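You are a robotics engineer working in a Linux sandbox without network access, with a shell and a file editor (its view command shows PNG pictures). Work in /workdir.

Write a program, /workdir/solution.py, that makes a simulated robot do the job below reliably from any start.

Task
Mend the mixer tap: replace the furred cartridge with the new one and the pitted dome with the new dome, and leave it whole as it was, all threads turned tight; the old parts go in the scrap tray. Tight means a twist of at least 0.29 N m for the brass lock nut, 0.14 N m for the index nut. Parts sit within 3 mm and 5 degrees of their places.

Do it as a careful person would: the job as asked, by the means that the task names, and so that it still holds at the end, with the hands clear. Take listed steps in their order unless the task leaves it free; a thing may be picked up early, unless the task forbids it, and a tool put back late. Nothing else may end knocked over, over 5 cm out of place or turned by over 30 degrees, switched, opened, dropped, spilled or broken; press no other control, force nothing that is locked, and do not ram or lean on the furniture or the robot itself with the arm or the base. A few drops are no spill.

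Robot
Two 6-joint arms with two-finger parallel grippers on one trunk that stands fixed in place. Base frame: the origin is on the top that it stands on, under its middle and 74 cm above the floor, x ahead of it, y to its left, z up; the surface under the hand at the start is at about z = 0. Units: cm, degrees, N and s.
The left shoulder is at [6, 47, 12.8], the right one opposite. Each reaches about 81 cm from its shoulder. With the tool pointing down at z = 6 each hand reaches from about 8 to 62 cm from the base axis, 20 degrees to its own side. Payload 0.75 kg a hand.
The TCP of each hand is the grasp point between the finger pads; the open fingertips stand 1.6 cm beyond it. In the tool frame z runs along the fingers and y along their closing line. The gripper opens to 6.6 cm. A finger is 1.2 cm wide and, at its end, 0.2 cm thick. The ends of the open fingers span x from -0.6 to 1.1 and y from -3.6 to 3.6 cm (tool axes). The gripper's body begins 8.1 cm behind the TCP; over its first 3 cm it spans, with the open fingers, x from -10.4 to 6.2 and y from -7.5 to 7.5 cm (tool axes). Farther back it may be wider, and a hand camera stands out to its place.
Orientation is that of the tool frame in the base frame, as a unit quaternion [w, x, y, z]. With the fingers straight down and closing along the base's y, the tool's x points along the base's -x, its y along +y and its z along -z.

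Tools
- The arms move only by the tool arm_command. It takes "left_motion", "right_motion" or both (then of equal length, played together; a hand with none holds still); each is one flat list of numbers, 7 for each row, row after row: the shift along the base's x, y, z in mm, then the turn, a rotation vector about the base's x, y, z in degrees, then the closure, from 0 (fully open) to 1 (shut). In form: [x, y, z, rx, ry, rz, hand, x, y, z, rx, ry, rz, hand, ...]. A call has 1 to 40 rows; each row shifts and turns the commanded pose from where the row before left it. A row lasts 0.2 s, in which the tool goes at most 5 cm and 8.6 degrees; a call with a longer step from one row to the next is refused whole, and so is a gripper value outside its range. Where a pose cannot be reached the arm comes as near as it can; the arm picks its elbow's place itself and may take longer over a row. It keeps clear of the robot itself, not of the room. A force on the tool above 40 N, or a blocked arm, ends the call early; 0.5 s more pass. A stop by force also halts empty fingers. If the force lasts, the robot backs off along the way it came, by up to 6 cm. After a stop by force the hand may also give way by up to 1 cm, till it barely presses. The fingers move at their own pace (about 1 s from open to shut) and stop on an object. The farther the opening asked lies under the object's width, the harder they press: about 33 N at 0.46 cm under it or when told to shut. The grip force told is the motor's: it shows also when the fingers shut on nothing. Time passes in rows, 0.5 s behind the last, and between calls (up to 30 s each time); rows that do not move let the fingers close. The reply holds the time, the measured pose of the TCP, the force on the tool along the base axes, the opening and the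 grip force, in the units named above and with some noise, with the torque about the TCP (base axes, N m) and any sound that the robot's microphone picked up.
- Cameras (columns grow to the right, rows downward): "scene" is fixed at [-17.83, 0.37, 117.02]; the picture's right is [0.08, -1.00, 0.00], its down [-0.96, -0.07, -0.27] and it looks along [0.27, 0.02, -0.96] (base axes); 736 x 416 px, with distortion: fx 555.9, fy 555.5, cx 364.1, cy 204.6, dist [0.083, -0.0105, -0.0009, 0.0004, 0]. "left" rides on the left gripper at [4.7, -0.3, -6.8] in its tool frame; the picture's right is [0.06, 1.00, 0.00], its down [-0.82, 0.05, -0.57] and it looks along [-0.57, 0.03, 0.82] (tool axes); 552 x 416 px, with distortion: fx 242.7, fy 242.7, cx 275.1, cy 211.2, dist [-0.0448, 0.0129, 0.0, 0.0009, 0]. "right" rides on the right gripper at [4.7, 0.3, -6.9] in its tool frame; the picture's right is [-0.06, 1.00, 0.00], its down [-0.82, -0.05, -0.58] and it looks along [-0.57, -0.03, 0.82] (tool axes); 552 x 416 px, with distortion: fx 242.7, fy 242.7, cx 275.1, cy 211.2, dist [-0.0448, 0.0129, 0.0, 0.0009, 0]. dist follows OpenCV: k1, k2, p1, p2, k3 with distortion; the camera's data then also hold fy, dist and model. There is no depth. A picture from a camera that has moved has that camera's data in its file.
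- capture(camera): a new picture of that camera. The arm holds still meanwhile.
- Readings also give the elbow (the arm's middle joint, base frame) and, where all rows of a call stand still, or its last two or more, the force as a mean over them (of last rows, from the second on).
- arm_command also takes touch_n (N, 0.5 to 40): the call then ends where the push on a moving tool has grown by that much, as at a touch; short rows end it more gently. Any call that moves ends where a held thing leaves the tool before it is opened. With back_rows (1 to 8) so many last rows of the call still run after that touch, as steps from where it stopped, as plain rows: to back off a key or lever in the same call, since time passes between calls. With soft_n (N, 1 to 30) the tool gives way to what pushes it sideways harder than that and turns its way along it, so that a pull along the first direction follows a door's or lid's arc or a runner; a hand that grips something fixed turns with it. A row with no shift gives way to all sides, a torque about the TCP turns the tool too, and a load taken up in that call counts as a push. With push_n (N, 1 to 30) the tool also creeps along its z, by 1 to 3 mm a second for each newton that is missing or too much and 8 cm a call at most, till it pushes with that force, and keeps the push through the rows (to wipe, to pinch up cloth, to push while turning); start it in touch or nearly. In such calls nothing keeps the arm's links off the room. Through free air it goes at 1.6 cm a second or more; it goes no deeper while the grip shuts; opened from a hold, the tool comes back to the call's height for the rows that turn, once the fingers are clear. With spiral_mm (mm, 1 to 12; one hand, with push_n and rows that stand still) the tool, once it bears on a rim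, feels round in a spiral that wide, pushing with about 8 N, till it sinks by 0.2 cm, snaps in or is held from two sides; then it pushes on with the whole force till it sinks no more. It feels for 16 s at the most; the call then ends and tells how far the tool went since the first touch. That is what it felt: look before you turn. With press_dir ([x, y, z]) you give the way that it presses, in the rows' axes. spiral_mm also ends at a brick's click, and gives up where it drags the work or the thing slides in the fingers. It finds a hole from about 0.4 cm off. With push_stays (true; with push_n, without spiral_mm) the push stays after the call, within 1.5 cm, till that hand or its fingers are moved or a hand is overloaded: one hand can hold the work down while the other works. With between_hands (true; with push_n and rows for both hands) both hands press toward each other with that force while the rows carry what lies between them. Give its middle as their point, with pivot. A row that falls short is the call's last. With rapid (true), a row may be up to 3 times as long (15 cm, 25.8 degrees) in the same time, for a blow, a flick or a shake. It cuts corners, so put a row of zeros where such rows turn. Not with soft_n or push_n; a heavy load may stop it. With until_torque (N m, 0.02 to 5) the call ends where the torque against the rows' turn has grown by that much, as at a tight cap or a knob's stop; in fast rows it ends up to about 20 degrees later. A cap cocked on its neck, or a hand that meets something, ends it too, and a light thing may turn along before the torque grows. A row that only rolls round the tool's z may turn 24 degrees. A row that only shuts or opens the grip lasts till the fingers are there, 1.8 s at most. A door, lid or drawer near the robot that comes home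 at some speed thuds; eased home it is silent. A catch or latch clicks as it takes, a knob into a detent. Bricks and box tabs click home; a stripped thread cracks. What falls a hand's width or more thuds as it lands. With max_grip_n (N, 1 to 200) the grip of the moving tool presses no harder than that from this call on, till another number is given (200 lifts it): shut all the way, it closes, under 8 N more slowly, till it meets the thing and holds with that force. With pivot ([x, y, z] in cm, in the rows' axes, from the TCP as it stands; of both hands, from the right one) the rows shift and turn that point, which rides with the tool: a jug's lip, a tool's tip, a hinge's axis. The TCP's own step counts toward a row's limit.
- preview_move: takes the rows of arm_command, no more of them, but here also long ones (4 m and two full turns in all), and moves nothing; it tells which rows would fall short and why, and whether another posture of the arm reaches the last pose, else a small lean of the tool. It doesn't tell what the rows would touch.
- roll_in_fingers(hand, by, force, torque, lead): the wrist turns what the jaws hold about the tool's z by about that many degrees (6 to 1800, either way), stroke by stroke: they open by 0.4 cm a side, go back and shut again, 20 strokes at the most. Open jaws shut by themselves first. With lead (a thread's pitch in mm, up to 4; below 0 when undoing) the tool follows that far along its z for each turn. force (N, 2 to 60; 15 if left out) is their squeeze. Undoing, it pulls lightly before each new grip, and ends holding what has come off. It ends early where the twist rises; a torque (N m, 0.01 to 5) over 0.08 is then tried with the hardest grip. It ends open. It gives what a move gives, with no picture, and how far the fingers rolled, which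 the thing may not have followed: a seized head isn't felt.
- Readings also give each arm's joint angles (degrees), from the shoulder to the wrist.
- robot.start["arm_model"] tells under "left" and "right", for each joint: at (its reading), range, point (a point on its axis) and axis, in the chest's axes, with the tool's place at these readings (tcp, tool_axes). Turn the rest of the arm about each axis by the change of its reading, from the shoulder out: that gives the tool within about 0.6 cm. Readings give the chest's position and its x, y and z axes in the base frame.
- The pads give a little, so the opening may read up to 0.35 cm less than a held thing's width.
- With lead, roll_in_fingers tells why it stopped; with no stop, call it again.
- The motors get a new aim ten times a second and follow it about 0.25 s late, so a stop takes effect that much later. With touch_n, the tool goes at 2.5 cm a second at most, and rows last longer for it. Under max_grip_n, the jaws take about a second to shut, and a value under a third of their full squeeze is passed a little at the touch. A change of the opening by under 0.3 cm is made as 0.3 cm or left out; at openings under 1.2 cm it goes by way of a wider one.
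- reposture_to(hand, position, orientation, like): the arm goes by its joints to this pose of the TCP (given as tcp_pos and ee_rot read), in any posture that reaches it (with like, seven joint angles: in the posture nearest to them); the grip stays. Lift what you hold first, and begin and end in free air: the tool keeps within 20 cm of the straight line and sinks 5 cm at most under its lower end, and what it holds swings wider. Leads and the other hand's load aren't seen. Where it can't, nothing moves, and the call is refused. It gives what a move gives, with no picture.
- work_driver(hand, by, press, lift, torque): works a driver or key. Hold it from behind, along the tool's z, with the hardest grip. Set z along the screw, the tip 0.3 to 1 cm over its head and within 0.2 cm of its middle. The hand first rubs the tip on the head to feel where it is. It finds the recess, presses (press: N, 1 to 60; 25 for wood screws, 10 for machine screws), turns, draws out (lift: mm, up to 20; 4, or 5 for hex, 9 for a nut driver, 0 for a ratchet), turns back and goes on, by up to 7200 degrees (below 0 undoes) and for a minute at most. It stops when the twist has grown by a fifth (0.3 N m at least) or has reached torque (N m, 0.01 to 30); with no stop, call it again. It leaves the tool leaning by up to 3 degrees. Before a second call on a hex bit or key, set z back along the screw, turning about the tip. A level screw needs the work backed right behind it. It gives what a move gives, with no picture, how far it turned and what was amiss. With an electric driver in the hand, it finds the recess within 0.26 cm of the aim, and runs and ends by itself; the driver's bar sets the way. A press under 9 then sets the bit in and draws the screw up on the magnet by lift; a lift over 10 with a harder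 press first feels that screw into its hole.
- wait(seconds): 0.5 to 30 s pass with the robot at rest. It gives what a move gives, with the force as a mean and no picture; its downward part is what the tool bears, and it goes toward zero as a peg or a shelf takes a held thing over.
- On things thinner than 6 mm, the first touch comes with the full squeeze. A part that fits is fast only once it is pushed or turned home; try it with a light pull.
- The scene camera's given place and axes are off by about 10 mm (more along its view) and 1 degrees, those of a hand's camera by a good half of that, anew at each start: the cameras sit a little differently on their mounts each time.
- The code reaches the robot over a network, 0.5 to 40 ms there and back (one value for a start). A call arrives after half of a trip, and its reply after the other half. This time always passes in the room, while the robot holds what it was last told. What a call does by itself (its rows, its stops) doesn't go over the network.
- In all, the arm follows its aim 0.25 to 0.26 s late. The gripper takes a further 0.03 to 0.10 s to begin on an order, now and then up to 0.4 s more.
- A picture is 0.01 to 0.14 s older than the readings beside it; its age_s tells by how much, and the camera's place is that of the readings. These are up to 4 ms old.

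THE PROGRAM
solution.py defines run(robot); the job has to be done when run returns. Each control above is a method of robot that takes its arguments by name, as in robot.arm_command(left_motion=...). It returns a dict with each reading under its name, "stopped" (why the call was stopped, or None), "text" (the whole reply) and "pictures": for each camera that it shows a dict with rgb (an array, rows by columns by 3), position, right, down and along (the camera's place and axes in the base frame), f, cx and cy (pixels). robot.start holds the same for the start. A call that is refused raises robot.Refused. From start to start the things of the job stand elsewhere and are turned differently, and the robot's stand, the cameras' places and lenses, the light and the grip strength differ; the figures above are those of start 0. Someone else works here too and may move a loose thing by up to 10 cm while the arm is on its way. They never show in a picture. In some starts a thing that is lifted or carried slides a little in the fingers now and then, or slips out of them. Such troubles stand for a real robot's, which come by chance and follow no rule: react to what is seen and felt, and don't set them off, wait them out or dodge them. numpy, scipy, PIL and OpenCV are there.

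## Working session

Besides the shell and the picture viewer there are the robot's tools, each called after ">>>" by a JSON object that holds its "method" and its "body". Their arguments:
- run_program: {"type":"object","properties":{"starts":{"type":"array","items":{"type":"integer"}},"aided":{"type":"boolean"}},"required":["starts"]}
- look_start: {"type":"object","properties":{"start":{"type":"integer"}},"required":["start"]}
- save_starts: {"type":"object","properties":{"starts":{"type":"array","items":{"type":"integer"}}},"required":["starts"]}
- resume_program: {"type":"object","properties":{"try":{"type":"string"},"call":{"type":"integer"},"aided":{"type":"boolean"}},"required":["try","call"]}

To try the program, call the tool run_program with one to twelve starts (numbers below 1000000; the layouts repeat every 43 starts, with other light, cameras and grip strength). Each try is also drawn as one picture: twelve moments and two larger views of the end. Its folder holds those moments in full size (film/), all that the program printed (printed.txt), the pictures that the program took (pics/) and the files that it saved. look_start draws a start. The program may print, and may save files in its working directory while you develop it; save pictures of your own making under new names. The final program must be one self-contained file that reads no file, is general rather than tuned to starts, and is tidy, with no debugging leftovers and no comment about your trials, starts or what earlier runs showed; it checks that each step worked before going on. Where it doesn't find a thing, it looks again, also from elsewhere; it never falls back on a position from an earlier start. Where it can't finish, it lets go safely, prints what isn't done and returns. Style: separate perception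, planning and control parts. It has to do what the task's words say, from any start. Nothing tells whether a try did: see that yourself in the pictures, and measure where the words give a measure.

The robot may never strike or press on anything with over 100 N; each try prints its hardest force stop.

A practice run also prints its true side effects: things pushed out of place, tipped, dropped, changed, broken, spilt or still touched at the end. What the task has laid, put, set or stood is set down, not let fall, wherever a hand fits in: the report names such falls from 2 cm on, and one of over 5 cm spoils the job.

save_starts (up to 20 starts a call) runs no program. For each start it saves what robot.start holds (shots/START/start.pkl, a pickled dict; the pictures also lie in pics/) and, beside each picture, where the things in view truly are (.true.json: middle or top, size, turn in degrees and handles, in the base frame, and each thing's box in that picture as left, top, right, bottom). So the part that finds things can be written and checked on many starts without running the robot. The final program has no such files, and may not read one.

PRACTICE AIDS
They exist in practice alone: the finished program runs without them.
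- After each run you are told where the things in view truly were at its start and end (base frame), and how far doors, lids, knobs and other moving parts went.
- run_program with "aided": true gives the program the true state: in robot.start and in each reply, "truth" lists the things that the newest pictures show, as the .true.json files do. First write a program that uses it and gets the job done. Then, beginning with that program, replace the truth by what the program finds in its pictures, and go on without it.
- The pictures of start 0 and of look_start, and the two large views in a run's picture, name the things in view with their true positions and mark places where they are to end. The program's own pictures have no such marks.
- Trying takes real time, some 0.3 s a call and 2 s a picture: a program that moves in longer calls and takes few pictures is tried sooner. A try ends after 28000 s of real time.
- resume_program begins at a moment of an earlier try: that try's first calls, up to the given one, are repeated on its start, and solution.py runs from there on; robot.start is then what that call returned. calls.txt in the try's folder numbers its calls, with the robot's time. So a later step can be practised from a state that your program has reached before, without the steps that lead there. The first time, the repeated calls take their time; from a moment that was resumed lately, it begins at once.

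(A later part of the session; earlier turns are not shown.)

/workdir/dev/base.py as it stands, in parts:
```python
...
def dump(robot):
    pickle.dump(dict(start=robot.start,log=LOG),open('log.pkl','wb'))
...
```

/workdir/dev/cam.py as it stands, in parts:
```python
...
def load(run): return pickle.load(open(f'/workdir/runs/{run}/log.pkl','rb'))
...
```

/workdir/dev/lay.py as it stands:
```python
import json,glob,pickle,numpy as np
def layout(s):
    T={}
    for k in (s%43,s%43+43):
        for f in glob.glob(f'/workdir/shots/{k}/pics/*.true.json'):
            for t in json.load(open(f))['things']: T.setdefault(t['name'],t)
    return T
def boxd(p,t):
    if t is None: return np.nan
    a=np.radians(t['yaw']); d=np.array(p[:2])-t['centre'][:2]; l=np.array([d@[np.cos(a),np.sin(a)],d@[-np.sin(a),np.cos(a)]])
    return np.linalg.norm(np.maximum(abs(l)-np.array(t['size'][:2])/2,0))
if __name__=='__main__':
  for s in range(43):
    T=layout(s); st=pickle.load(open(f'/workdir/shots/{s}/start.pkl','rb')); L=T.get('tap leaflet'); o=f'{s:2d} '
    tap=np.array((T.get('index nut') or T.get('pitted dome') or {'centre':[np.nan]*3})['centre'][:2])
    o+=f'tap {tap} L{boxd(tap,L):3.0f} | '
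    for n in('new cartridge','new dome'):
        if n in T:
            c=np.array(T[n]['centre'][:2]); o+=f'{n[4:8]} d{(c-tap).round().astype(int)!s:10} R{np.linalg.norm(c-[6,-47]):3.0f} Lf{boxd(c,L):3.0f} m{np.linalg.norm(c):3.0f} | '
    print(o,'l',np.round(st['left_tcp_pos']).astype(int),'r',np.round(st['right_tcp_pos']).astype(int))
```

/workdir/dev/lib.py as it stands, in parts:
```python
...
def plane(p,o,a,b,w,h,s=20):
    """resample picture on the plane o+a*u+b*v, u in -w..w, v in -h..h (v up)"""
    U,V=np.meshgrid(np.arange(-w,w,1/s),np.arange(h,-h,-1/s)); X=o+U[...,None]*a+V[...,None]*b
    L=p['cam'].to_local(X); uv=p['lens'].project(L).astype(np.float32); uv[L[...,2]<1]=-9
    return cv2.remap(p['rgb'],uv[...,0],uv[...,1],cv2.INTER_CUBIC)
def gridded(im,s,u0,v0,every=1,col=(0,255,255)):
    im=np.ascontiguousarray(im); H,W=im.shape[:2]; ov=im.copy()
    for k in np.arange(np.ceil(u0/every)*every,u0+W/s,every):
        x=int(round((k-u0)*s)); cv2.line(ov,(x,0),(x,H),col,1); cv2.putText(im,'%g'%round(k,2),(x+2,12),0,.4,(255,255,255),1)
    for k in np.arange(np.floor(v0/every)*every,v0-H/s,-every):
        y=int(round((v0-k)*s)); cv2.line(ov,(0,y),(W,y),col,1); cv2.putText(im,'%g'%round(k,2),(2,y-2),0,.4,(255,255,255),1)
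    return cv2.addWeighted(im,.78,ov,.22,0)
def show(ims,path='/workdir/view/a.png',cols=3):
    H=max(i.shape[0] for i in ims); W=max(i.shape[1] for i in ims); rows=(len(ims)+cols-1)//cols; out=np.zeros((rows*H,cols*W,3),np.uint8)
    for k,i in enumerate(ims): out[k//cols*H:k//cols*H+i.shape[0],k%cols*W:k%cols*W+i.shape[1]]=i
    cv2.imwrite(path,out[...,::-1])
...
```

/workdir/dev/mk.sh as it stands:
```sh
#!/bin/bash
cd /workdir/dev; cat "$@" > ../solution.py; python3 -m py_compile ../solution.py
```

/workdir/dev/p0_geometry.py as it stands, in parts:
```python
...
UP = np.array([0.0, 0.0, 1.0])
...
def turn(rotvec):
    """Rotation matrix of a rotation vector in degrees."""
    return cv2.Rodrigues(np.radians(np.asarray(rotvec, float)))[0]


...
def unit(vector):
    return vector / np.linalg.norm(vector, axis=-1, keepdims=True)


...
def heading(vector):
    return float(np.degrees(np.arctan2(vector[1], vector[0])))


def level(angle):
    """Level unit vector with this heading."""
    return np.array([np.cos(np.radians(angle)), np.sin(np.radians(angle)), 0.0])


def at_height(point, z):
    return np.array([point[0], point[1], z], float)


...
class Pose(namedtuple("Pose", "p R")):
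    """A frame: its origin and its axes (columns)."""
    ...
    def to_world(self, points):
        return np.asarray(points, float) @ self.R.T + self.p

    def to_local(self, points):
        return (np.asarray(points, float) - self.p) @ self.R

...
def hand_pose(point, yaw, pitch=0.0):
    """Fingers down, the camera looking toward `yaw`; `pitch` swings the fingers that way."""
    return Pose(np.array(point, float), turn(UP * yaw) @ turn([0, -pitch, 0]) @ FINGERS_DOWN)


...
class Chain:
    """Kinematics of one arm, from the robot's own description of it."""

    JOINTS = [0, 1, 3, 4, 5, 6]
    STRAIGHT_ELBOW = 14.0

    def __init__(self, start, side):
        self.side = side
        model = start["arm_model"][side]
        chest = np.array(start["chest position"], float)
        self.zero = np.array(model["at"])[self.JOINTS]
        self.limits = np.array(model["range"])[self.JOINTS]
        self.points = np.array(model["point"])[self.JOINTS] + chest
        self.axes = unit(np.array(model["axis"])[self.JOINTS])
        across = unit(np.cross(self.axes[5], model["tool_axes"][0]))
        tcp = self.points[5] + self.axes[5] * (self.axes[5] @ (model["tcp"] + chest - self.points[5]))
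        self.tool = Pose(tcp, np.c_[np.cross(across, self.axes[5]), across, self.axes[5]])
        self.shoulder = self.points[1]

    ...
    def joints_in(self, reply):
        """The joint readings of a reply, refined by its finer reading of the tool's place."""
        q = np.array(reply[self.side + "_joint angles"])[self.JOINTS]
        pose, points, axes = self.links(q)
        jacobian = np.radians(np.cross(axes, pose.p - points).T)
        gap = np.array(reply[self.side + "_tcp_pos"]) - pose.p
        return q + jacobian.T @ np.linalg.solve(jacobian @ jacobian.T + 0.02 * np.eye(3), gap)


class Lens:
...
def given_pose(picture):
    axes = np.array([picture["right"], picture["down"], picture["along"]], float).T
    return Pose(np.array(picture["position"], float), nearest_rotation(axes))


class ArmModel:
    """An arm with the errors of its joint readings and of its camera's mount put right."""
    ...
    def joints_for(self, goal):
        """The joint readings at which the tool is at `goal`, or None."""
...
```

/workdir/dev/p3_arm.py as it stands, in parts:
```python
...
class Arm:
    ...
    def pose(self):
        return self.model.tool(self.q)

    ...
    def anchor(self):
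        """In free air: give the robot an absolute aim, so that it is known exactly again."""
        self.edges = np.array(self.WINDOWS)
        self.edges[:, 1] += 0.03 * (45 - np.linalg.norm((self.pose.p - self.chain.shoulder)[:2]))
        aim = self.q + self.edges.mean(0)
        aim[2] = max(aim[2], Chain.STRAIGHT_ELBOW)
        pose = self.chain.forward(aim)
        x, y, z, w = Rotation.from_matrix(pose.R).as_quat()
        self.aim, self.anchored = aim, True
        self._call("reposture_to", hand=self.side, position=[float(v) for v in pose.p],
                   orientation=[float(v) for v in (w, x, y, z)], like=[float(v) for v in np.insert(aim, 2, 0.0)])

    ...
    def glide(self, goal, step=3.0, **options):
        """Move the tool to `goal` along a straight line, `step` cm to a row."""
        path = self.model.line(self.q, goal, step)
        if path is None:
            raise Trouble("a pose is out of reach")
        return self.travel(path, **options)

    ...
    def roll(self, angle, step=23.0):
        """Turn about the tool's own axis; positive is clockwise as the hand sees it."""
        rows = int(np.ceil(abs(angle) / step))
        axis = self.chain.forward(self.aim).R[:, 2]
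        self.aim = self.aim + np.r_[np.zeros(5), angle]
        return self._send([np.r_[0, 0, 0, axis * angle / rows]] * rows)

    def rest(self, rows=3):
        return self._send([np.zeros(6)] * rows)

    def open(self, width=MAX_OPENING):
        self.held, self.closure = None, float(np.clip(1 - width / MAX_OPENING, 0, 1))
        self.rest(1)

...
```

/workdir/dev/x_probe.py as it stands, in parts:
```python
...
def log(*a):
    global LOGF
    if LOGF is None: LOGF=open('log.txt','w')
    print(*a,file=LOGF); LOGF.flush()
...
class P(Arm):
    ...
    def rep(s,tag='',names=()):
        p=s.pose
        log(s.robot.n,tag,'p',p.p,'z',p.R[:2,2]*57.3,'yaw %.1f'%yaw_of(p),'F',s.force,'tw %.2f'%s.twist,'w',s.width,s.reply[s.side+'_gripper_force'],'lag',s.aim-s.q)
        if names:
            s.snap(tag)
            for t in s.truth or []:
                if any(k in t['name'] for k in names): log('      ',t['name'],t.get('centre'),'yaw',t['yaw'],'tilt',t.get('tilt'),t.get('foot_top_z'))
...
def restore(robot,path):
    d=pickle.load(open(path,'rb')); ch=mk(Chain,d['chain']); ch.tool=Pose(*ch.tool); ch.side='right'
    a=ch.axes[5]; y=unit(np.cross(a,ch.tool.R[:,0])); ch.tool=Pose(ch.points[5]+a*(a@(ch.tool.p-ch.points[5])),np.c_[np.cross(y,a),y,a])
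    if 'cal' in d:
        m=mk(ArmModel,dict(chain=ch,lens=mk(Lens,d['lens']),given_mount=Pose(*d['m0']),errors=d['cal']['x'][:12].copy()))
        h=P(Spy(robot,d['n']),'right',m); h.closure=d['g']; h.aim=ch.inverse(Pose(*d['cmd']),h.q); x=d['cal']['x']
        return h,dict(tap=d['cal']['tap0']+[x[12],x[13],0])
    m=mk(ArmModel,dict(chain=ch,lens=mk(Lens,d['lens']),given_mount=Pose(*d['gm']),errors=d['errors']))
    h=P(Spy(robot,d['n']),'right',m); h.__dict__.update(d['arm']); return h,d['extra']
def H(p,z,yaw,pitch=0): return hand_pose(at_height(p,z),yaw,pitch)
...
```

View /workdir/view/a.png

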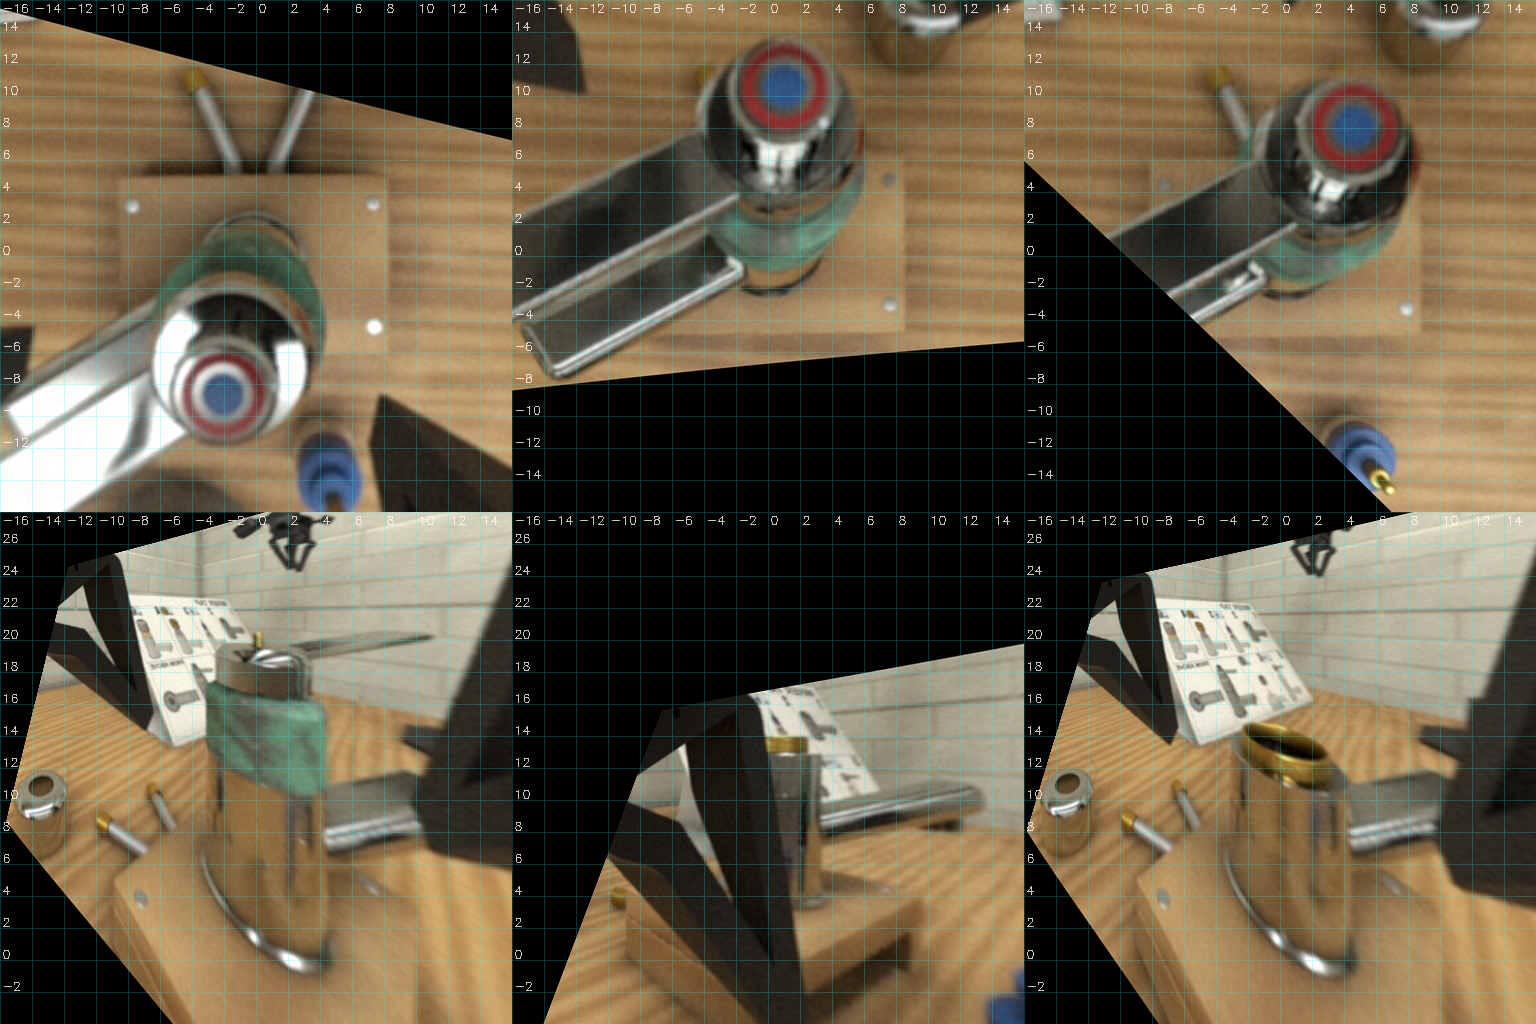

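```bash
cd /workdir/dev; cat > study.py <<'E'
from lib import *
from lay import layout
def column(c,r,top,step=.8):
    a=np.arange(0,360,np.degrees(step/max(r,.4))); ring=np.array([level(x) for x in a])*r
    return np.array([at_height(c,z)+q for z in np.r_[np.arange(top,0,-step)] for q in ring]+[at_height(c,top)])
def block(c,yaw,x0,x1,y0,y1,top,step=.8):
    g=np.array([[x,y,z] for x in np.linspace(x0,x1,int((x1-x0)/step)+2) for y in np.linspace(y0,y1,int((y1-y0)/step)+2) for z in np.arange(top,0,-2*step)])
    return Pose(at_height(c,0),turn(UP*yaw)).to_world(g)
def clearance(pose,pts,w):
    L=pose.to_local(pts); L[:,1]=abs(L[:,1]); h=w/2
    B=np.array([[-.6,1.1,h,h+.5,0.6,1.6],[-1,1.3,h,h+1.2,-1,.6],[-1.8,1.9,h,h+2.4,-3.2,-1],[-3,2.5,h,7.5,-8.1,-3.2],[-10.4,6.2,0,7.5,-16,-8.1],[3,7,0,2.5,-10,-6.5],[-4,4,0,4,-22,-16]])
    lo,hi=B[:,0::2],B[:,1::2]; d=np.maximum(lo[:,None]-L,L-hi[:,None]); out=np.linalg.norm(np.maximum(d,0),axis=2)+np.minimum(d.max(2),0)
    return out.min()
for s in range(43):
    T=layout(s); st=pickle.load(open(f'/workdir/shots/{s}/start.pkl','rb')); o=f'{s:2d} '
    tap=at_height(T['index nut']['centre'],0)
    base=[block(tap,0,-4.5,4.5,-7.8,7.8,4.3),block(tap,0,4,12,-4.5,4.5,1.5),block(tap,120,0,12.3,-1.7,1.7,11),column((0,0),5,4),column((0,0),4.3,9)]+[column((-.36*(z-6),0),2.4,z)[:19] for z in range(9,45)]
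    L=T.get('tap leaflet')
    if L:
        for k in range(0,10): base.append(block(L['centre'],L['yaw'],-21,21,-9.6+k*.9,-9.6+k*.9+.1,k*2.7+1,1.2))
    for n,z,top,w in(('new cartridge',5.5,13.9,5),('new dome',3,20.6,6.6)):
        c=at_height(T[n]['centre'],z); pts=base+[column(tap,2.8,13.9),column(tap,2.4 if top>14 else 2,min(top,17)),column(tap,.5,top)]
        if n=='new cartridge': pts.append(column(T['new dome']['centre'],2.75,4.4))
        pts=np.vstack(pts); pts=pts[np.linalg.norm((pts-c)[:,:2],axis=1)<25]; o+=n[4:8]
        for side in('right','left'):
            m=ArmModel(st,side); rad=heading(c-m.chain.shoulder); best=None
            for pitch in(0,10,20,30,40):
                for dy in range(-150,151,15):
                    g=hand_pose(c,rad+dy,pitch); cl=clearance(g,pts,w); sc=min(cl,2.0)-pitch*.02-abs(dy)*.002
                    if best and sc<best[0]: continue
                    if m.joints_for(g) is None or m.joints_for(hand_pose(at_height(c,24.5 if top>14 else 21),rad+dy,pitch)) is None: continue
                    best=(sc,cl,dy,pitch)
            o+=f' {side[0]}:'+('%4.1f y%4d p%2d'%best[1:] if best else 'none          ')
            if best and best[1]>1.5: o+=' '*17; break
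        o+=' | '
    print(o)
E
time python3 study.py
```

```text
 0 cart r: 1.8 y-150 p 0                  | dome r: 2.0 y  15 p 0                  | 
 1 cart r:-1.1 y -15 p30 l:none           | dome r: 2.2 y  15 p 0                  | 
 2 cart r: 1.6 y  90 p 0                  | dome r: 2.0 y  15 p10                  | 
 3 cart r: 1.0 y -90 p10 l:none           | dome r: 3.6 y   0 p 0                  | 
 4 cart r:11.8 y   0 p 0                  | dome r: 5.1 y   0 p 0                  | 
 5 cart r: 2.0 y -45 p20                  | dome r: 2.4 y  30 p 0                  | 
 6 cart r: 6.9 y   0 p 0                  | dome r: 1.8 y -15 p30                  | 
 7 cart r: 4.1 y   0 p 0                  | dome r: 2.1 y -45 p30                  | 
 8 cart r: 2.2 y-135 p 0                  | dome r: 2.0 y   0 p10                  | 
 9 cart r: 2.0 y -45 p 0                  | dome r: 2.4 y -45 p20                  | 
10 cart r: 1.6 y -90 p 0                  | dome r: 1.4 y   0 p30 l:none           | 
11 cart r: 2.4 y -45 p 0                  | dome r:10.4 y   0 p10                  | 
12 cart r: 5.8 y   0 p 0                  | dome r: 4.3 y   0 p 0                  | 
13 cart r:-1.1 y   0 p30 l:none           | dome r: 2.0 y 135 p 0                  | 
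14 cart r: 2.2 y -15 p 0                  | dome r: 1.0 y -45 p20 l:none           | 
15 cart r: 2.9 y   0 p 0                  | dome r: 8.0 y   0 p20                  | 
16 cart r: 3.1 y   0 p 0                  | dome r: 2.2 y  60 p20                  | 
17 cart r: 3.8 y   0 p 0                  | dome r: 0.3 y   0 p30 l:none           | 
18 cart r: 2.2 y-135 p 0                  | dome r: 2.1 y 150 p 0                  | 
19 cart r: 3.4 y   0 p 0                  | dome r: 0.2 y -75 p20 l:none           | 
20 cart r: 2.8 y   0 p 0                  | dome r: 2.3 y -60 p30                  | 
21 cart r: 2.0 y  15 p 0                  | dome r: 5.9 y   0 p 0                  | 
22 cart r: 1.9 y -90 p 0                  | dome r: 1.8 y 135 p 0                  | 
23 cart r: 2.4 y   0 p 0                  | dome r:-2.0 y -30 p30 l:none           | 
24 cart r: 1.9 y -60 p 0                  | dome r: 1.6 y  60 p20                  | 
25 cart r: 3.0 y   0 p 0                  | dome r: 2.3 y-105 p 0                  | 
26 cart r: 1.6 y -60 p 0                  | dome r: 4.5 y   0 p20                  | 
27 cart r: 0.5 y -75 p10 l:none           | dome r: 2.4 y -45 p20                  | 
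28 cart r: 2.6 y -45 p 0                  | dome r: 2.1 y  75 p 0                  | 
29 cart r: 0.9 y -75 p10 l:none           | dome r: 2.2 y -60 p 0                  | 
30 cart r: 1.5 y   0 p20 l:none           | dome r: 2.1 y  15 p 0                  | 
31 cart r: 2.1 y -75 p 0                  | dome r: 1.7 y -60 p30                  | 
32 cart r: 3.9 y   0 p 0                  | dome r: 2.5 y-105 p 0                  | 
33 cart r: 2.6 y -60 p 0                  | dome r: 0.1 y -60 p20 l:none           | 
34 cart r: 9.0 y   0 p 0                  | dome r: 2.4 y 135 p 0                  | 
35 cart r: 5.1 y   0 p10                  | dome r: 2.3 y  45 p 0                  | 
36 cart r: 2.4 y-105 p 0                  | dome r: 4.7 y   0 p20                  | 
37 cart r: 2.3 y   0 p10                  | dome r: 2.3 y -45 p30                  | 
38 cart r: 1.9 y 105 p 0                  | dome r: 2.2 y -90 p 0                  | 
39 cart r: 8.7 y   0 p10                  | dome r: 2.2 y  45 p 0                  | 
40 cart r:10.0 y   0 p 0                  | dome r: 2.0 y  60 p10                  | 
41 cart r: 2.9 y -45 p 0                  | dome r: 8.0 y   0 p10                  | 
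42 cart r: 0.5 y -60 p10 l:none           | dome r: 3.0 y   0 p20                  | 
real	0m31.385s
user	0m30.740s
sys	0m0.596s
```

```bash
cd /workdir/dev; python3 - <<'E'
from lib import *
st=pickle.load(open('/workdir/shots/1/start.pkl','rb'))
for side in('right','left'):
    m=ArmModel(st,side); print(side,m.chain.zero,m.chain.limits.T,m.chain.axes,m.chain.points,sep='\n')
E
ls ../runs/024_start0/*.pkl; tail -3 ../runs/024_start0/calls.txt; ls ../runs/010_start0/*.pkl
```

```text
right
[ 49.84   9.4   56.17  -0.02 115.6   49.53]
[[-175. -104.    2. -175. -105. -175.]
 [ 175.   70.  178.  175.  126.  175.]]
[[ 0.    0.    1.  ]
 [-0.76  0.64  0.  ]
 [-0.76  0.64  0.  ]
 [ 0.59  0.7   0.41]
 [-0.76  0.65 -0.  ]
 [-0.01 -0.02 -1.  ]]
[[  5.98 -46.99   7.99]
 [  5.98 -46.99  12.79]
 [ 12.93 -38.75  41.42]
 [ 24.68 -24.84  49.69]
 [ 30.55 -17.88  53.82]
 [ 30.41 -18.04  43.35]]
left
[ -0.34 -18.44  88.8    0.05 110.76  -0.37]
[[-175. -104.    2. -175. -105. -175.]
 [ 175.   70.  178.  175.  126.  175.]]
[[ 0.    0.   -1.  ]
 [-0.01  1.    0.  ]
 [-0.01  1.    0.  ]
 [-0.94 -0.01 -0.34]
 [-0.01  1.   -0.  ]
 [ 0.02  0.    1.  ]]
[[ 5.98 47.01  7.99]
 [ 5.98 47.01 12.79]
 [ 2.14 46.99 43.14]
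 [20.98 47.1  49.86]
 [30.39 47.16 53.22]
 [30.19 47.15 42.75]]
../runs/024_start0/pics.pkl
../runs/024_start0/state788.pkl
../runs/024_start0/state920.pkl
../runs/024_start0/trace.pkl
918 959.4 s arm_command
919 960.3 s arm_command
920 961.9 s arm_command
../runs/010_start0/pics.pkl
../runs/010_start0/state100.pkl
../runs/010_start0/state40.pkl
../runs/010_start0/state72.pkl
../runs/010_start0/state79.pkl
../runs/010_start0/state86.pkl
../runs/010_start0/state94.pkl
```

```bash
cd /workdir/dev; cat > x_run.py <<'E'
def run(robot):
    h,X=restore(robot,'/workdir/runs/010_start0/state40.pkl')
    h.glide(H(X['tap'],25,73)); h.anchor(); h.glide(hand_pose([20,-12,35],70,30)); h.glide(hand_pose([22,-2,50],70,80))
    out=[]
    h.roll(-100)
    for k in range(14):
        h.rest(); r=robot.capture(camera='scene'); out.append((tuple(h.pose),r['pictures']['scene'])); h.rep(); h.roll(15)
    pickle.dump(out,open('hand.pkl','wb'))
E
./mk.sh p0_geometry.py p3_arm.py x_probe.py x_run.py; sed -n 38,42p ../runs/010_start0/calls.txt
```

```text
38 42.3 s arm_command
39 43.0 s arm_command
40 43.0 s capture
41 44.4 s arm_command
42 47.1 s arm_command
```

>>> {"method": "resume_program", "body": {"try": "010_start0", "call": 40, "aided": true}}

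```text
start 0: the program ran to its end; ended at 80 s after 47 calls; force stops 0; side effects: none; picture: runs/025_start0/film.png
truly, at the start (base frame, cm): new cartridge middle [7.4, -9.0, 5.0], turned -125.0 degrees; new dome middle [33.2, -14.1, 2.2], turned -94.0 degrees; tap lever middle [17.3, -2.0, 19.0], turned -150.0 degrees; index nut middle [19.0, -5.0, 20.5], turned -150.0 degrees; pitted dome middle [19.0, -5.0, 15.1], turned -150.0 degrees; mixer scrap top [26.5, -38.0, 0.4], turned -91.0 degrees; tap leaflet middle [41.9, 30.2, 13.3], turned -86.0 degrees; scrap tray middle [26.5, -38.0, 1.3], turned -91.0 degrees; large float middle [0.0, -29.0, 1.3], turned -79.0 degrees
truly, at the end (base frame, cm): new cartridge middle [7.4, -9.0, 5.0], turned -125.0 degrees; new dome middle [33.2, -14.1, 2.2], turned -94.0 degrees; tap lever middle [17.3, -2.0, 19.0], turned -150.0 degrees; index nut middle [19.0, -5.0, 20.5], turned -150.0 degrees; pitted dome middle [19.0, -5.0, 15.1], turned -150.0 degrees; mixer scrap top [26.5, -38.0, 0.4], turned -91.0 degrees; tap leaflet middle [41.9, 30.2, 13.3], turned -86.0 degrees
```

```bash
cd /workdir/dev; python3 - <<'E'
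from lib import *
D=pickle.load(open('/workdir/runs/025_start0/hand.pkl','rb')); ims=[]
for t,pic in D[::1]:
    T=Pose(*t); p=dict(rgb=pic['rgb'],cam=given_pose(pic),lens=Lens(pic)); z=T.R[:,2]; o=T.p-z*8
    a=unit(np.cross(z,o-p['cam'].p)); im=plane(p,o,a,z,13,13,14); im=(255*(im/255.)**.6).astype(np.uint8)
    im=gridded(im,14,-13,5,2); cv2.putText(im,'a=%.0f'%heading(a@T.R),(30,40),0,.6,(255,255,0),2); ims.append(im)
show(ims,cols=5)
E
```

```text
(no output)
```

View /workdir/view/a.png

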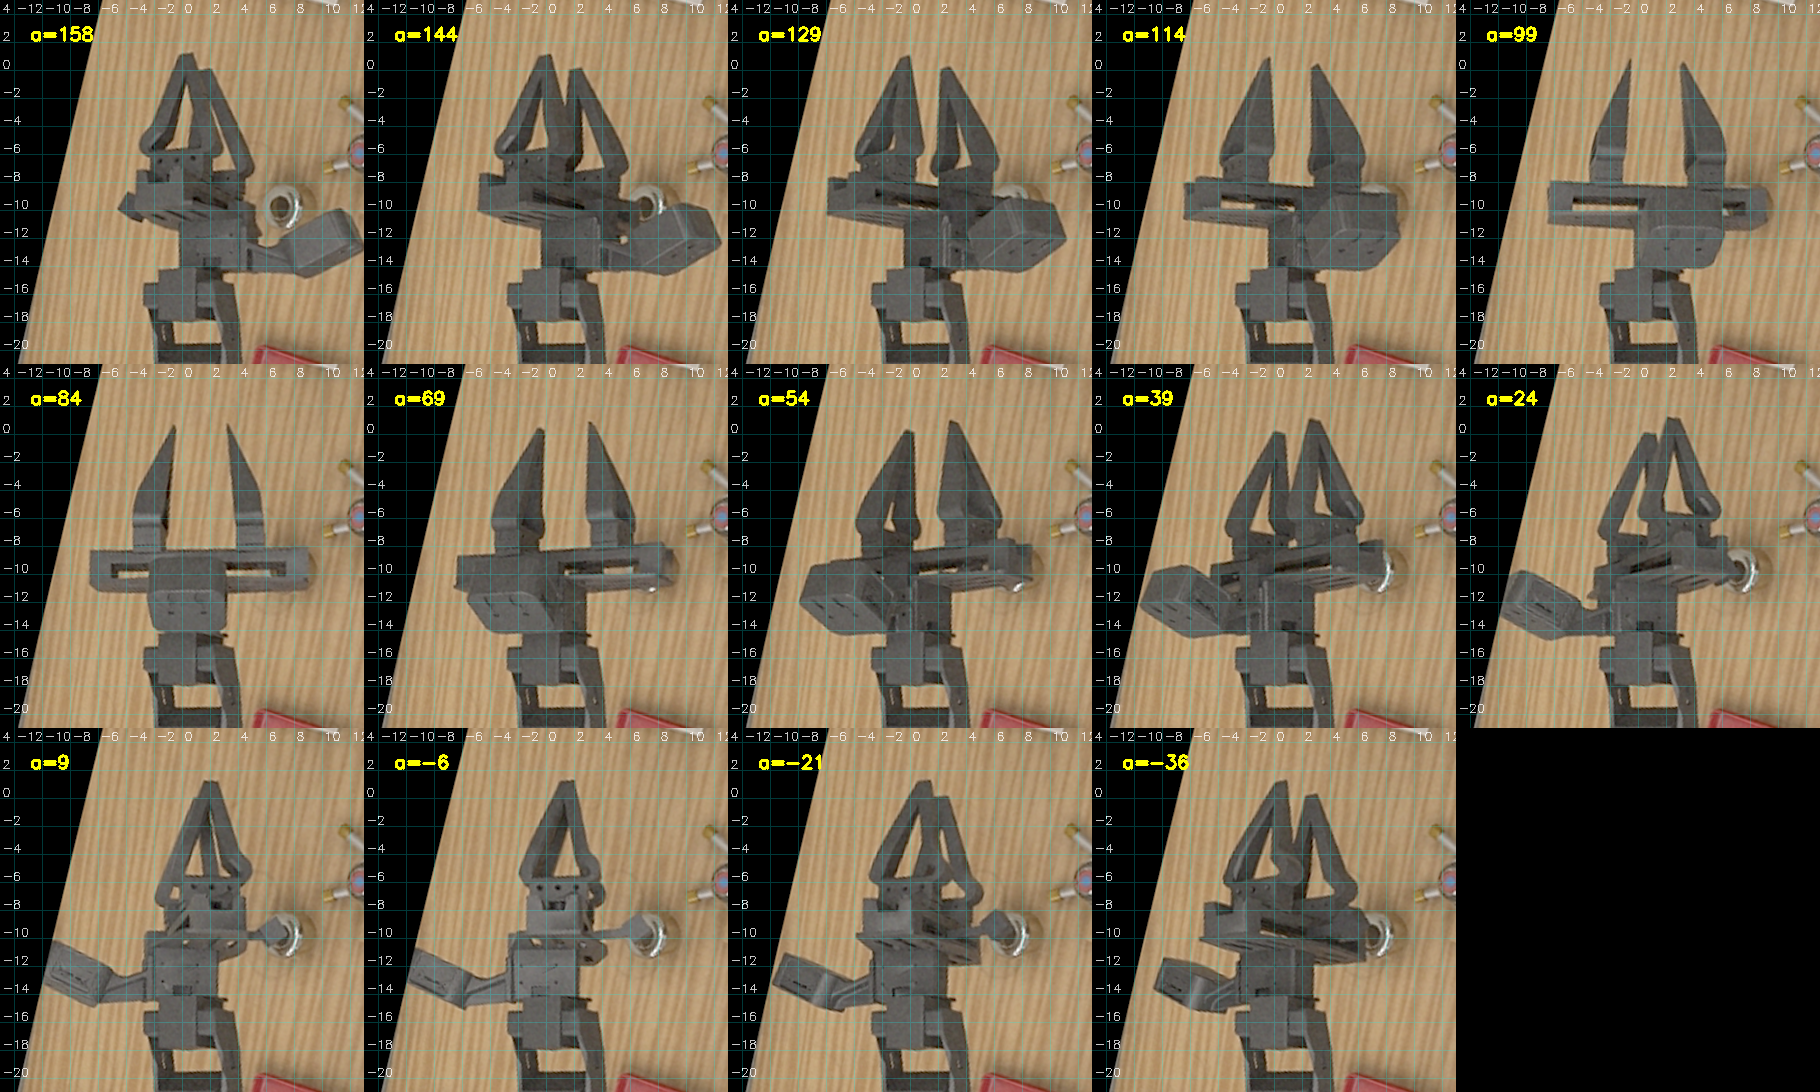

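```bash
cd /workdir/dev; python3 - <<'E'
s=open('p0_geometry.py').read()
s=s.replace('''        self.zero = np.array(model["at"])[self.JOINTS]
        self.limits = np.array(model["range"])[self.JOINTS]
''','''        mirror = np.sign(model["axis"][0][2])
        self.signs = np.array([mirror, 1, 1, mirror, 1, mirror])
        self.zero = np.array(model["at"])[self.JOINTS] * self.signs
        self.limits = np.sort(np.array(model["range"])[self.JOINTS] * self.signs[:, None])
''')
s=s.replace('self.axes = unit(np.array(model["axis"])[self.JOINTS])','self.axes = unit(np.array(model["axis"])[self.JOINTS]) * self.signs[:, None]')
s=s.replace('q = np.array(reply[self.side + "_joint angles"])[self.JOINTS]','q = np.array(reply[self.side + "_joint angles"])[self.JOINTS] * self.signs')
s=s.replace('''"""Kinematics of one arm, from the robot's own description of it."""''','''"""Kinematics of one arm, from the robot's own description; both arms count their angles alike."""''')
open('p0_geometry.py','w').write(s)
s=open('p3_arm.py').read()
s=s.replace('np.insert(aim, 2, 0.0)','np.insert(aim * self.chain.signs, 2, 0.0)')
open('p3_arm.py','w').write(s)
s=open('study.py').read()
s=s.replace('B=np.array([[-.6,1.1,h,h+.5,0.6,1.6],[-1,1.3,h,h+1.2,-1,.6],[-1.8,1.9,h,h+2.4,-3.2,-1],[-3,2.5,h,7.5,-8.1,-3.2],[-10.4,6.2,0,7.5,-16,-8.1],[3,7,0,2.5,-10,-6.5],[-4,4,0,4,-22,-16]])',
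'B=np.array([[-.6,1.1,h,h+.6,0.6,1.6],[-1.1,1.4,h,h+1.3,-1,.6],[-1.9,2,h,h+2.3,-3.2,-1],[-2.9,2.9,h,h+2.7,-7.8,-3.2],[-2.5,2.5,0,7.6,-11,-7.7],[3,6.3,0,1.4,-10.5,-7],[-11.5,-3,0,2.7,-14.5,-9.3],[-3.6,3.6,0,3.6,-24,-8.5]])')
s=s.replace('for pitch in(0,10,20,30,40):','for pitch in(0,10,-10,20,-20,30,-30,40):').replace('pitch*.02','abs(pitch)*.02').replace('range(-150,151,15)','range(-165,166,15)').replace('p%2d','p%3d')
open('study.py','w').write(s)
s=open('x_probe.py').read()
s=s.replace("ch.side='right'","ch.side='right'; ch.signs=np.ones(6)")
open('x_probe.py','w').write(s)
E
time python3 study.py
```

```text
 0 cart r: 2.3 y   0 p 10                  | dome r: 2.9 y  30 p  0                  | 
 1 cart r: 0.5 y  15 p 30 l: 2.3 y -15 p  0                  | dome r: 2.4 y  15 p  0                  | 
 2 cart r: 2.2 y -45 p  0                  | dome r: 2.6 y-150 p  0                  | 
 3 cart r: 2.2 y -90 p 10                  | dome r: 5.0 y   0 p  0                  | 
 4 cart r:13.1 y   0 p  0                  | dome r: 8.5 y   0 p  0                  | 
 5 cart r: 2.1 y  75 p  0                  | dome r: 2.3 y  30 p  0                  | 
 6 cart r: 8.5 y   0 p  0                  | dome r: 2.1 y   0 p  0                  | 
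 7 cart r: 4.2 y   0 p  0                  | dome r: 2.5 y 105 p  0                  | 
 8 cart r: 2.3 y  30 p 10                  | dome r: 1.9 y -60 p  0                  | 
 9 cart r: 1.9 y -15 p  0                  | dome r: 2.3 y -45 p 20                  | 
10 cart r: 2.0 y  75 p 20                  | dome r: 2.0 y -30 p 30                  | 
11 cart r: 2.6 y -15 p  0                  | dome r:11.7 y   0 p 10                  | 
12 cart r: 4.8 y   0 p  0                  | dome r: 6.3 y   0 p  0                  | 
13 cart r:-0.1 y 165 p-30 l: 2.9 y -60 p  0                  | dome r: 1.9 y   0 p  0                  | 
14 cart r: 3.4 y  15 p  0                  | dome r: 1.8 y -45 p 20                  | 
15 cart r: 2.9 y   0 p  0                  | dome r: 8.8 y   0 p 20                  | 
16 cart r: 3.0 y   0 p  0                  | dome r: 2.1 y  60 p 20                  | 
17 cart r: 6.9 y   0 p  0                  | dome r: 1.4 y -15 p 30 l: 2.3 y  60 p 20                  | 
18 cart r: 2.4 y  15 p  0                  | dome r: 2.0 y 150 p  0                  | 
19 cart r: 5.0 y   0 p  0                  | dome r: 1.2 y 120 p-10 l: 1.2 y -75 p-10 | 
20 cart r: 2.2 y  15 p  0                  | dome r: 2.1 y -60 p 20                  | 
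21 cart r: 2.4 y   0 p  0                  | dome r: 6.2 y   0 p  0                  | 
22 cart r: 2.5 y -60 p  0                  | dome r: 2.4 y  90 p  0                  | 
23 cart r: 2.3 y   0 p  0                  | dome r:-1.5 y  15 p 30 l: 2.1 y   0 p 20                  | 
24 cart r: 2.2 y -15 p  0                  | dome r: 1.6 y  60 p 20                  | 
25 cart r: 4.8 y   0 p  0                  | dome r: 2.2 y-105 p  0                  | 
26 cart r: 2.4 y -75 p  0                  | dome r: 5.0 y   0 p 20                  | 
27 cart r: 1.1 y -75 p 10 l: 1.0 y 105 p  0 | dome r: 2.5 y -45 p 10                  | 
28 cart r: 2.0 y -30 p  0                  | dome r: 2.2 y  75 p  0                  | 
29 cart r: 1.9 y -60 p 10                  | dome r: 2.6 y -60 p  0                  | 
30 cart r: 1.6 y   0 p 10                  | dome r: 3.1 y   0 p  0                  | 
31 cart r: 2.6 y -90 p  0                  | dome r: 2.2 y 120 p-20                  | 
32 cart r: 7.0 y   0 p  0                  | dome r: 2.4 y-105 p  0                  | 
33 cart r: 2.8 y -30 p  0                  | dome r: 1.8 y -60 p 30                  | 
34 cart r: 9.3 y   0 p  0                  | dome r: 2.0 y  75 p  0                  | 
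35 cart r: 5.0 y   0 p 10                  | dome r: 2.1 y   0 p  0                  | 
36 cart r: 2.1 y   0 p  0                  | dome r: 5.2 y   0 p 20                  | 
37 cart r: 2.3 y   0 p 10                  | dome r: 2.3 y 105 p-10                  | 
38 cart r: 2.8 y -15 p  0                  | dome r: 2.7 y  45 p  0                  | 
39 cart r: 9.4 y   0 p 10                  | dome r: 2.6 y   0 p  0                  | 
40 cart r:10.8 y   0 p  0                  | dome r: 2.2 y  15 p  0                  | 
41 cart r: 2.9 y -15 p  0                  | dome r: 9.0 y   0 p 10                  | 
42 cart r: 0.8 y -60 p 10 l: 0.8 y 105 p 10 | dome r: 2.3 y -45 p  0                  | 
real	0m38.353s
user	0m38.087s
sys	0m0.411s
```

```bash
cd /workdir/dev; python3 - <<'E'
from lib import *
rows=[]; ims=[]
for s in range(0,60,2):
    st=pickle.load(open(f'/workdir/shots/{s}/start.pkl','rb')); rgb=st['pictures']['right']['rgb']
    f=np.log(cv2.GaussianBlur(rgb.astype(np.float32),(0,0),.8)+8); a=f[...,2]-f[...,0]; b=f[...,1]-f[...,0]; l=f.mean(2)
    m=(a<-.35)&(a>-1.1)&(b<-.1)&(b>-.55)&(l>4)
    w=np.array([np.median(x[m]) for x in (l,a,b)]); sd=[np.percentile(x[m],[2,98])-np.median(x[m]) for x in (l,a,b)]
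    blue=(a-w[1]>1.1)&(l>3.8); red=(b-w[2]<-.5); green=(b-w[2]>.4)&(a-w[1]<1)&(l>4)&(b-w[2]>.5*(a-w[1])+.12)
    g=lambda k: (np.array([np.median(x[k]) for x in (l,a,b)])-w) if k.sum()>10 else None
    print(s,w,*sd,'blue',g(blue),'red',g(red),'green',g(green))
    if len(ims)<20: ims.append(cv2.resize(rgb,None,fx=.7,fy=.7,interpolation=cv2.INTER_AREA))
show(ims,cols=5)
E
```

```text
0 [ 4.81 -0.63 -0.23] [-0.64  0.25] [-0.11  0.19] [-0.05  0.06] blue None red [-0.29 -0.2  -0.59] green [-0.05  0.63  0.44]
2 [ 4.87 -0.74 -0.29] [-0.73  0.24] [-0.15  0.35] [-0.08  0.12] blue None red [-0.37 -0.28 -0.67] green [-0.1   0.59  0.42]
4 [ 4.91 -0.59 -0.21] [-0.64  0.19] [-0.15  0.18] [-0.07  0.05] blue [-0.34  1.42  0.64] red [-0.5  -0.26 -0.63] green [-0.07  0.66  0.48]
6 [ 4.96 -0.8  -0.31] [-0.83  0.25] [-0.16  0.44] [-0.08  0.17] blue [-0.25  1.46  0.64] red [-0.53 -0.34 -0.71] green None
8 [ 4.87 -0.76 -0.32] [-0.74  0.23] [-0.15  0.39] [-0.06  0.17] blue [-0.3   1.44  0.65] red [-0.41 -0.37 -0.74] green [-0.25  0.63  0.46]
10 [ 4.73 -0.78 -0.3 ] [-0.51  0.28] [-0.17  0.43] [-0.07  0.18] blue None red [-0.4  -0.34 -0.71] green [-0.27  0.64  0.48]
12 [ 4.85 -0.74 -0.26] [-0.7   0.23] [-0.17  0.26] [-0.09  0.1 ] blue [-0.3   1.3   0.56] red [-0.56 -0.28 -0.63] green [-0.18  0.65  0.47]
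14 [ 4.63 -0.81 -0.32] [-0.47  0.26] [-0.16  0.45] [-0.06  0.19] blue None red [-0.4  -0.35 -0.71] green [-0.12  0.73  0.51]
16 [ 4.98 -0.72 -0.25] [-0.92  0.2 ] [-0.2   0.32] [-0.11  0.11] blue [-0.27  1.39  0.61] red [-0.57 -0.38 -0.75] green [-0.06  0.58  0.41]
18 [ 4.88 -0.67 -0.23] [-0.66  0.22] [-0.15  0.18] [-0.06  0.06] blue None red [-0.39 -0.32 -0.7 ] green [-0.22  0.68  0.49]
20 [ 4.82 -0.73 -0.29] [-0.56  0.2 ] [-0.16  0.28] [-0.06  0.11] blue [-0.2   1.25  0.52] red [-0.5  -0.45 -0.83] green [-0.07  0.69  0.49]
22 [ 4.75 -0.69 -0.28] [-0.54  0.23] [-0.13  0.21] [-0.05  0.08] blue [-0.29  1.48  0.67] red [-0.62 -0.36 -0.7 ] green [-0.04  0.69  0.51]
24 [ 4.78 -0.7  -0.27] [-0.68  0.2 ] [-0.16  0.26] [-0.07  0.09] blue [-0.47  1.36  0.59] red [-0.46 -0.4  -0.78] green [0.07 0.6  0.43]
26 [ 4.64 -0.7  -0.28] [-0.5   0.25] [-0.14  0.2 ] [-0.06  0.07] blue None red [-0.64 -0.43 -0.76] green [-0.19  0.69  0.5 ]
28 [ 4.93 -0.81 -0.26] [-0.78  0.26] [-0.16  0.42] [-0.06  0.16] blue [-0.09  1.43  0.67] red [-0.54 -0.5  -0.86] green [-0.08  0.67  0.47]
30 [ 4.75 -0.71 -0.27] [-0.53  0.21] [-0.15  0.24] [-0.06  0.09] blue [-0.3   1.32  0.57] red [-0.56 -0.49 -0.83] green [-0.03  0.65  0.47]
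32 [ 4.78 -0.73 -0.28] [-0.57  0.18] [-0.14  0.31] [-0.06  0.13] blue [-0.16  1.45  0.66] red [-0.42 -0.34 -0.72] green [-0.1  0.7  0.5]
34 [ 4.95 -0.67 -0.23] [-0.8   0.21] [-0.17  0.22] [-0.09  0.07] blue None red [-0.52 -0.48 -0.85] green [-0.08  0.66  0.48]
36 [ 4.78 -0.73 -0.27] [-0.66  0.19] [-0.14  0.25] [-0.06  0.08] blue [-0.3   1.39  0.6 ] red [-0.49 -0.35 -0.67] green [0.   0.62 0.43]
38 [ 4.86 -0.67 -0.25] [-0.71  0.2 ] [-0.15  0.22] [-0.07  0.08] blue None red [-0.52 -0.46 -0.83] green [-0.22  0.67  0.49]
40 [ 4.6  -0.8  -0.33] [-0.42  0.2 ] [-0.13  0.44] [-0.05  0.18] blue [-0.36  1.46  0.65] red [-0.59 -0.35 -0.73] green [-0.07  0.72  0.5 ]
42 [ 4.9  -0.83 -0.32] [-0.67  0.31] [-0.16  0.48] [-0.06  0.19] blue None red [-0.34 -0.27 -0.66] green [-0.24  0.66  0.49]
44 [ 4.72 -0.77 -0.3 ] [-0.54  0.21] [-0.14  0.37] [-0.06  0.14] blue [-0.47  1.47  0.66] red [-0.44 -0.22 -0.6 ] green [-0.12  0.72  0.5 ]
46 [ 4.85 -0.78 -0.34] [-0.54  0.38] [-0.21  0.42] [-0.08  0.18] blue None red [-0.43 -0.35 -0.67] green [-0.06  0.54  0.41]
48 [ 4.65 -0.78 -0.3 ] [-0.51  0.23] [-0.15  0.42] [-0.06  0.17] blue None red [-0.75 -0.49 -0.86] green [-0.04  0.62  0.44]
50 [ 4.64 -0.66 -0.23] [-0.47  0.24] [-0.13  0.21] [-0.05  0.07] blue [-0.3   1.48  0.66] red [-0.25 -0.17 -0.56] green [-0.02  0.66  0.46]
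52 [ 4.73 -0.75 -0.29] [-0.47  0.17] [-0.13  0.34] [-0.05  0.14] blue [-0.3   1.45  0.64] red [-0.51 -0.41 -0.8 ] green [-0.1   0.71  0.5 ]
54 [ 4.72 -0.81 -0.32] [-0.5   0.24] [-0.13  0.44] [-0.06  0.2 ] blue [-0.25  1.43  0.62] red [-0.69 -0.38 -0.73] green [-0.02  0.62  0.43]
56 [ 4.83 -0.71 -0.27] [-0.49  0.19] [-0.13  0.2 ] [-0.06  0.06] blue [0.02 1.24 0.52] red [-0.53 -0.47 -0.85] green [-0.16  0.7   0.5 ]
58 [ 4.95 -0.76 -0.3 ] [-0.76  0.24] [-0.14  0.35] [-0.06  0.15] blue [-0.36  1.34  0.57] red [-0.38 -0.24 -0.62] green [-0.1   0.69  0.49]
```

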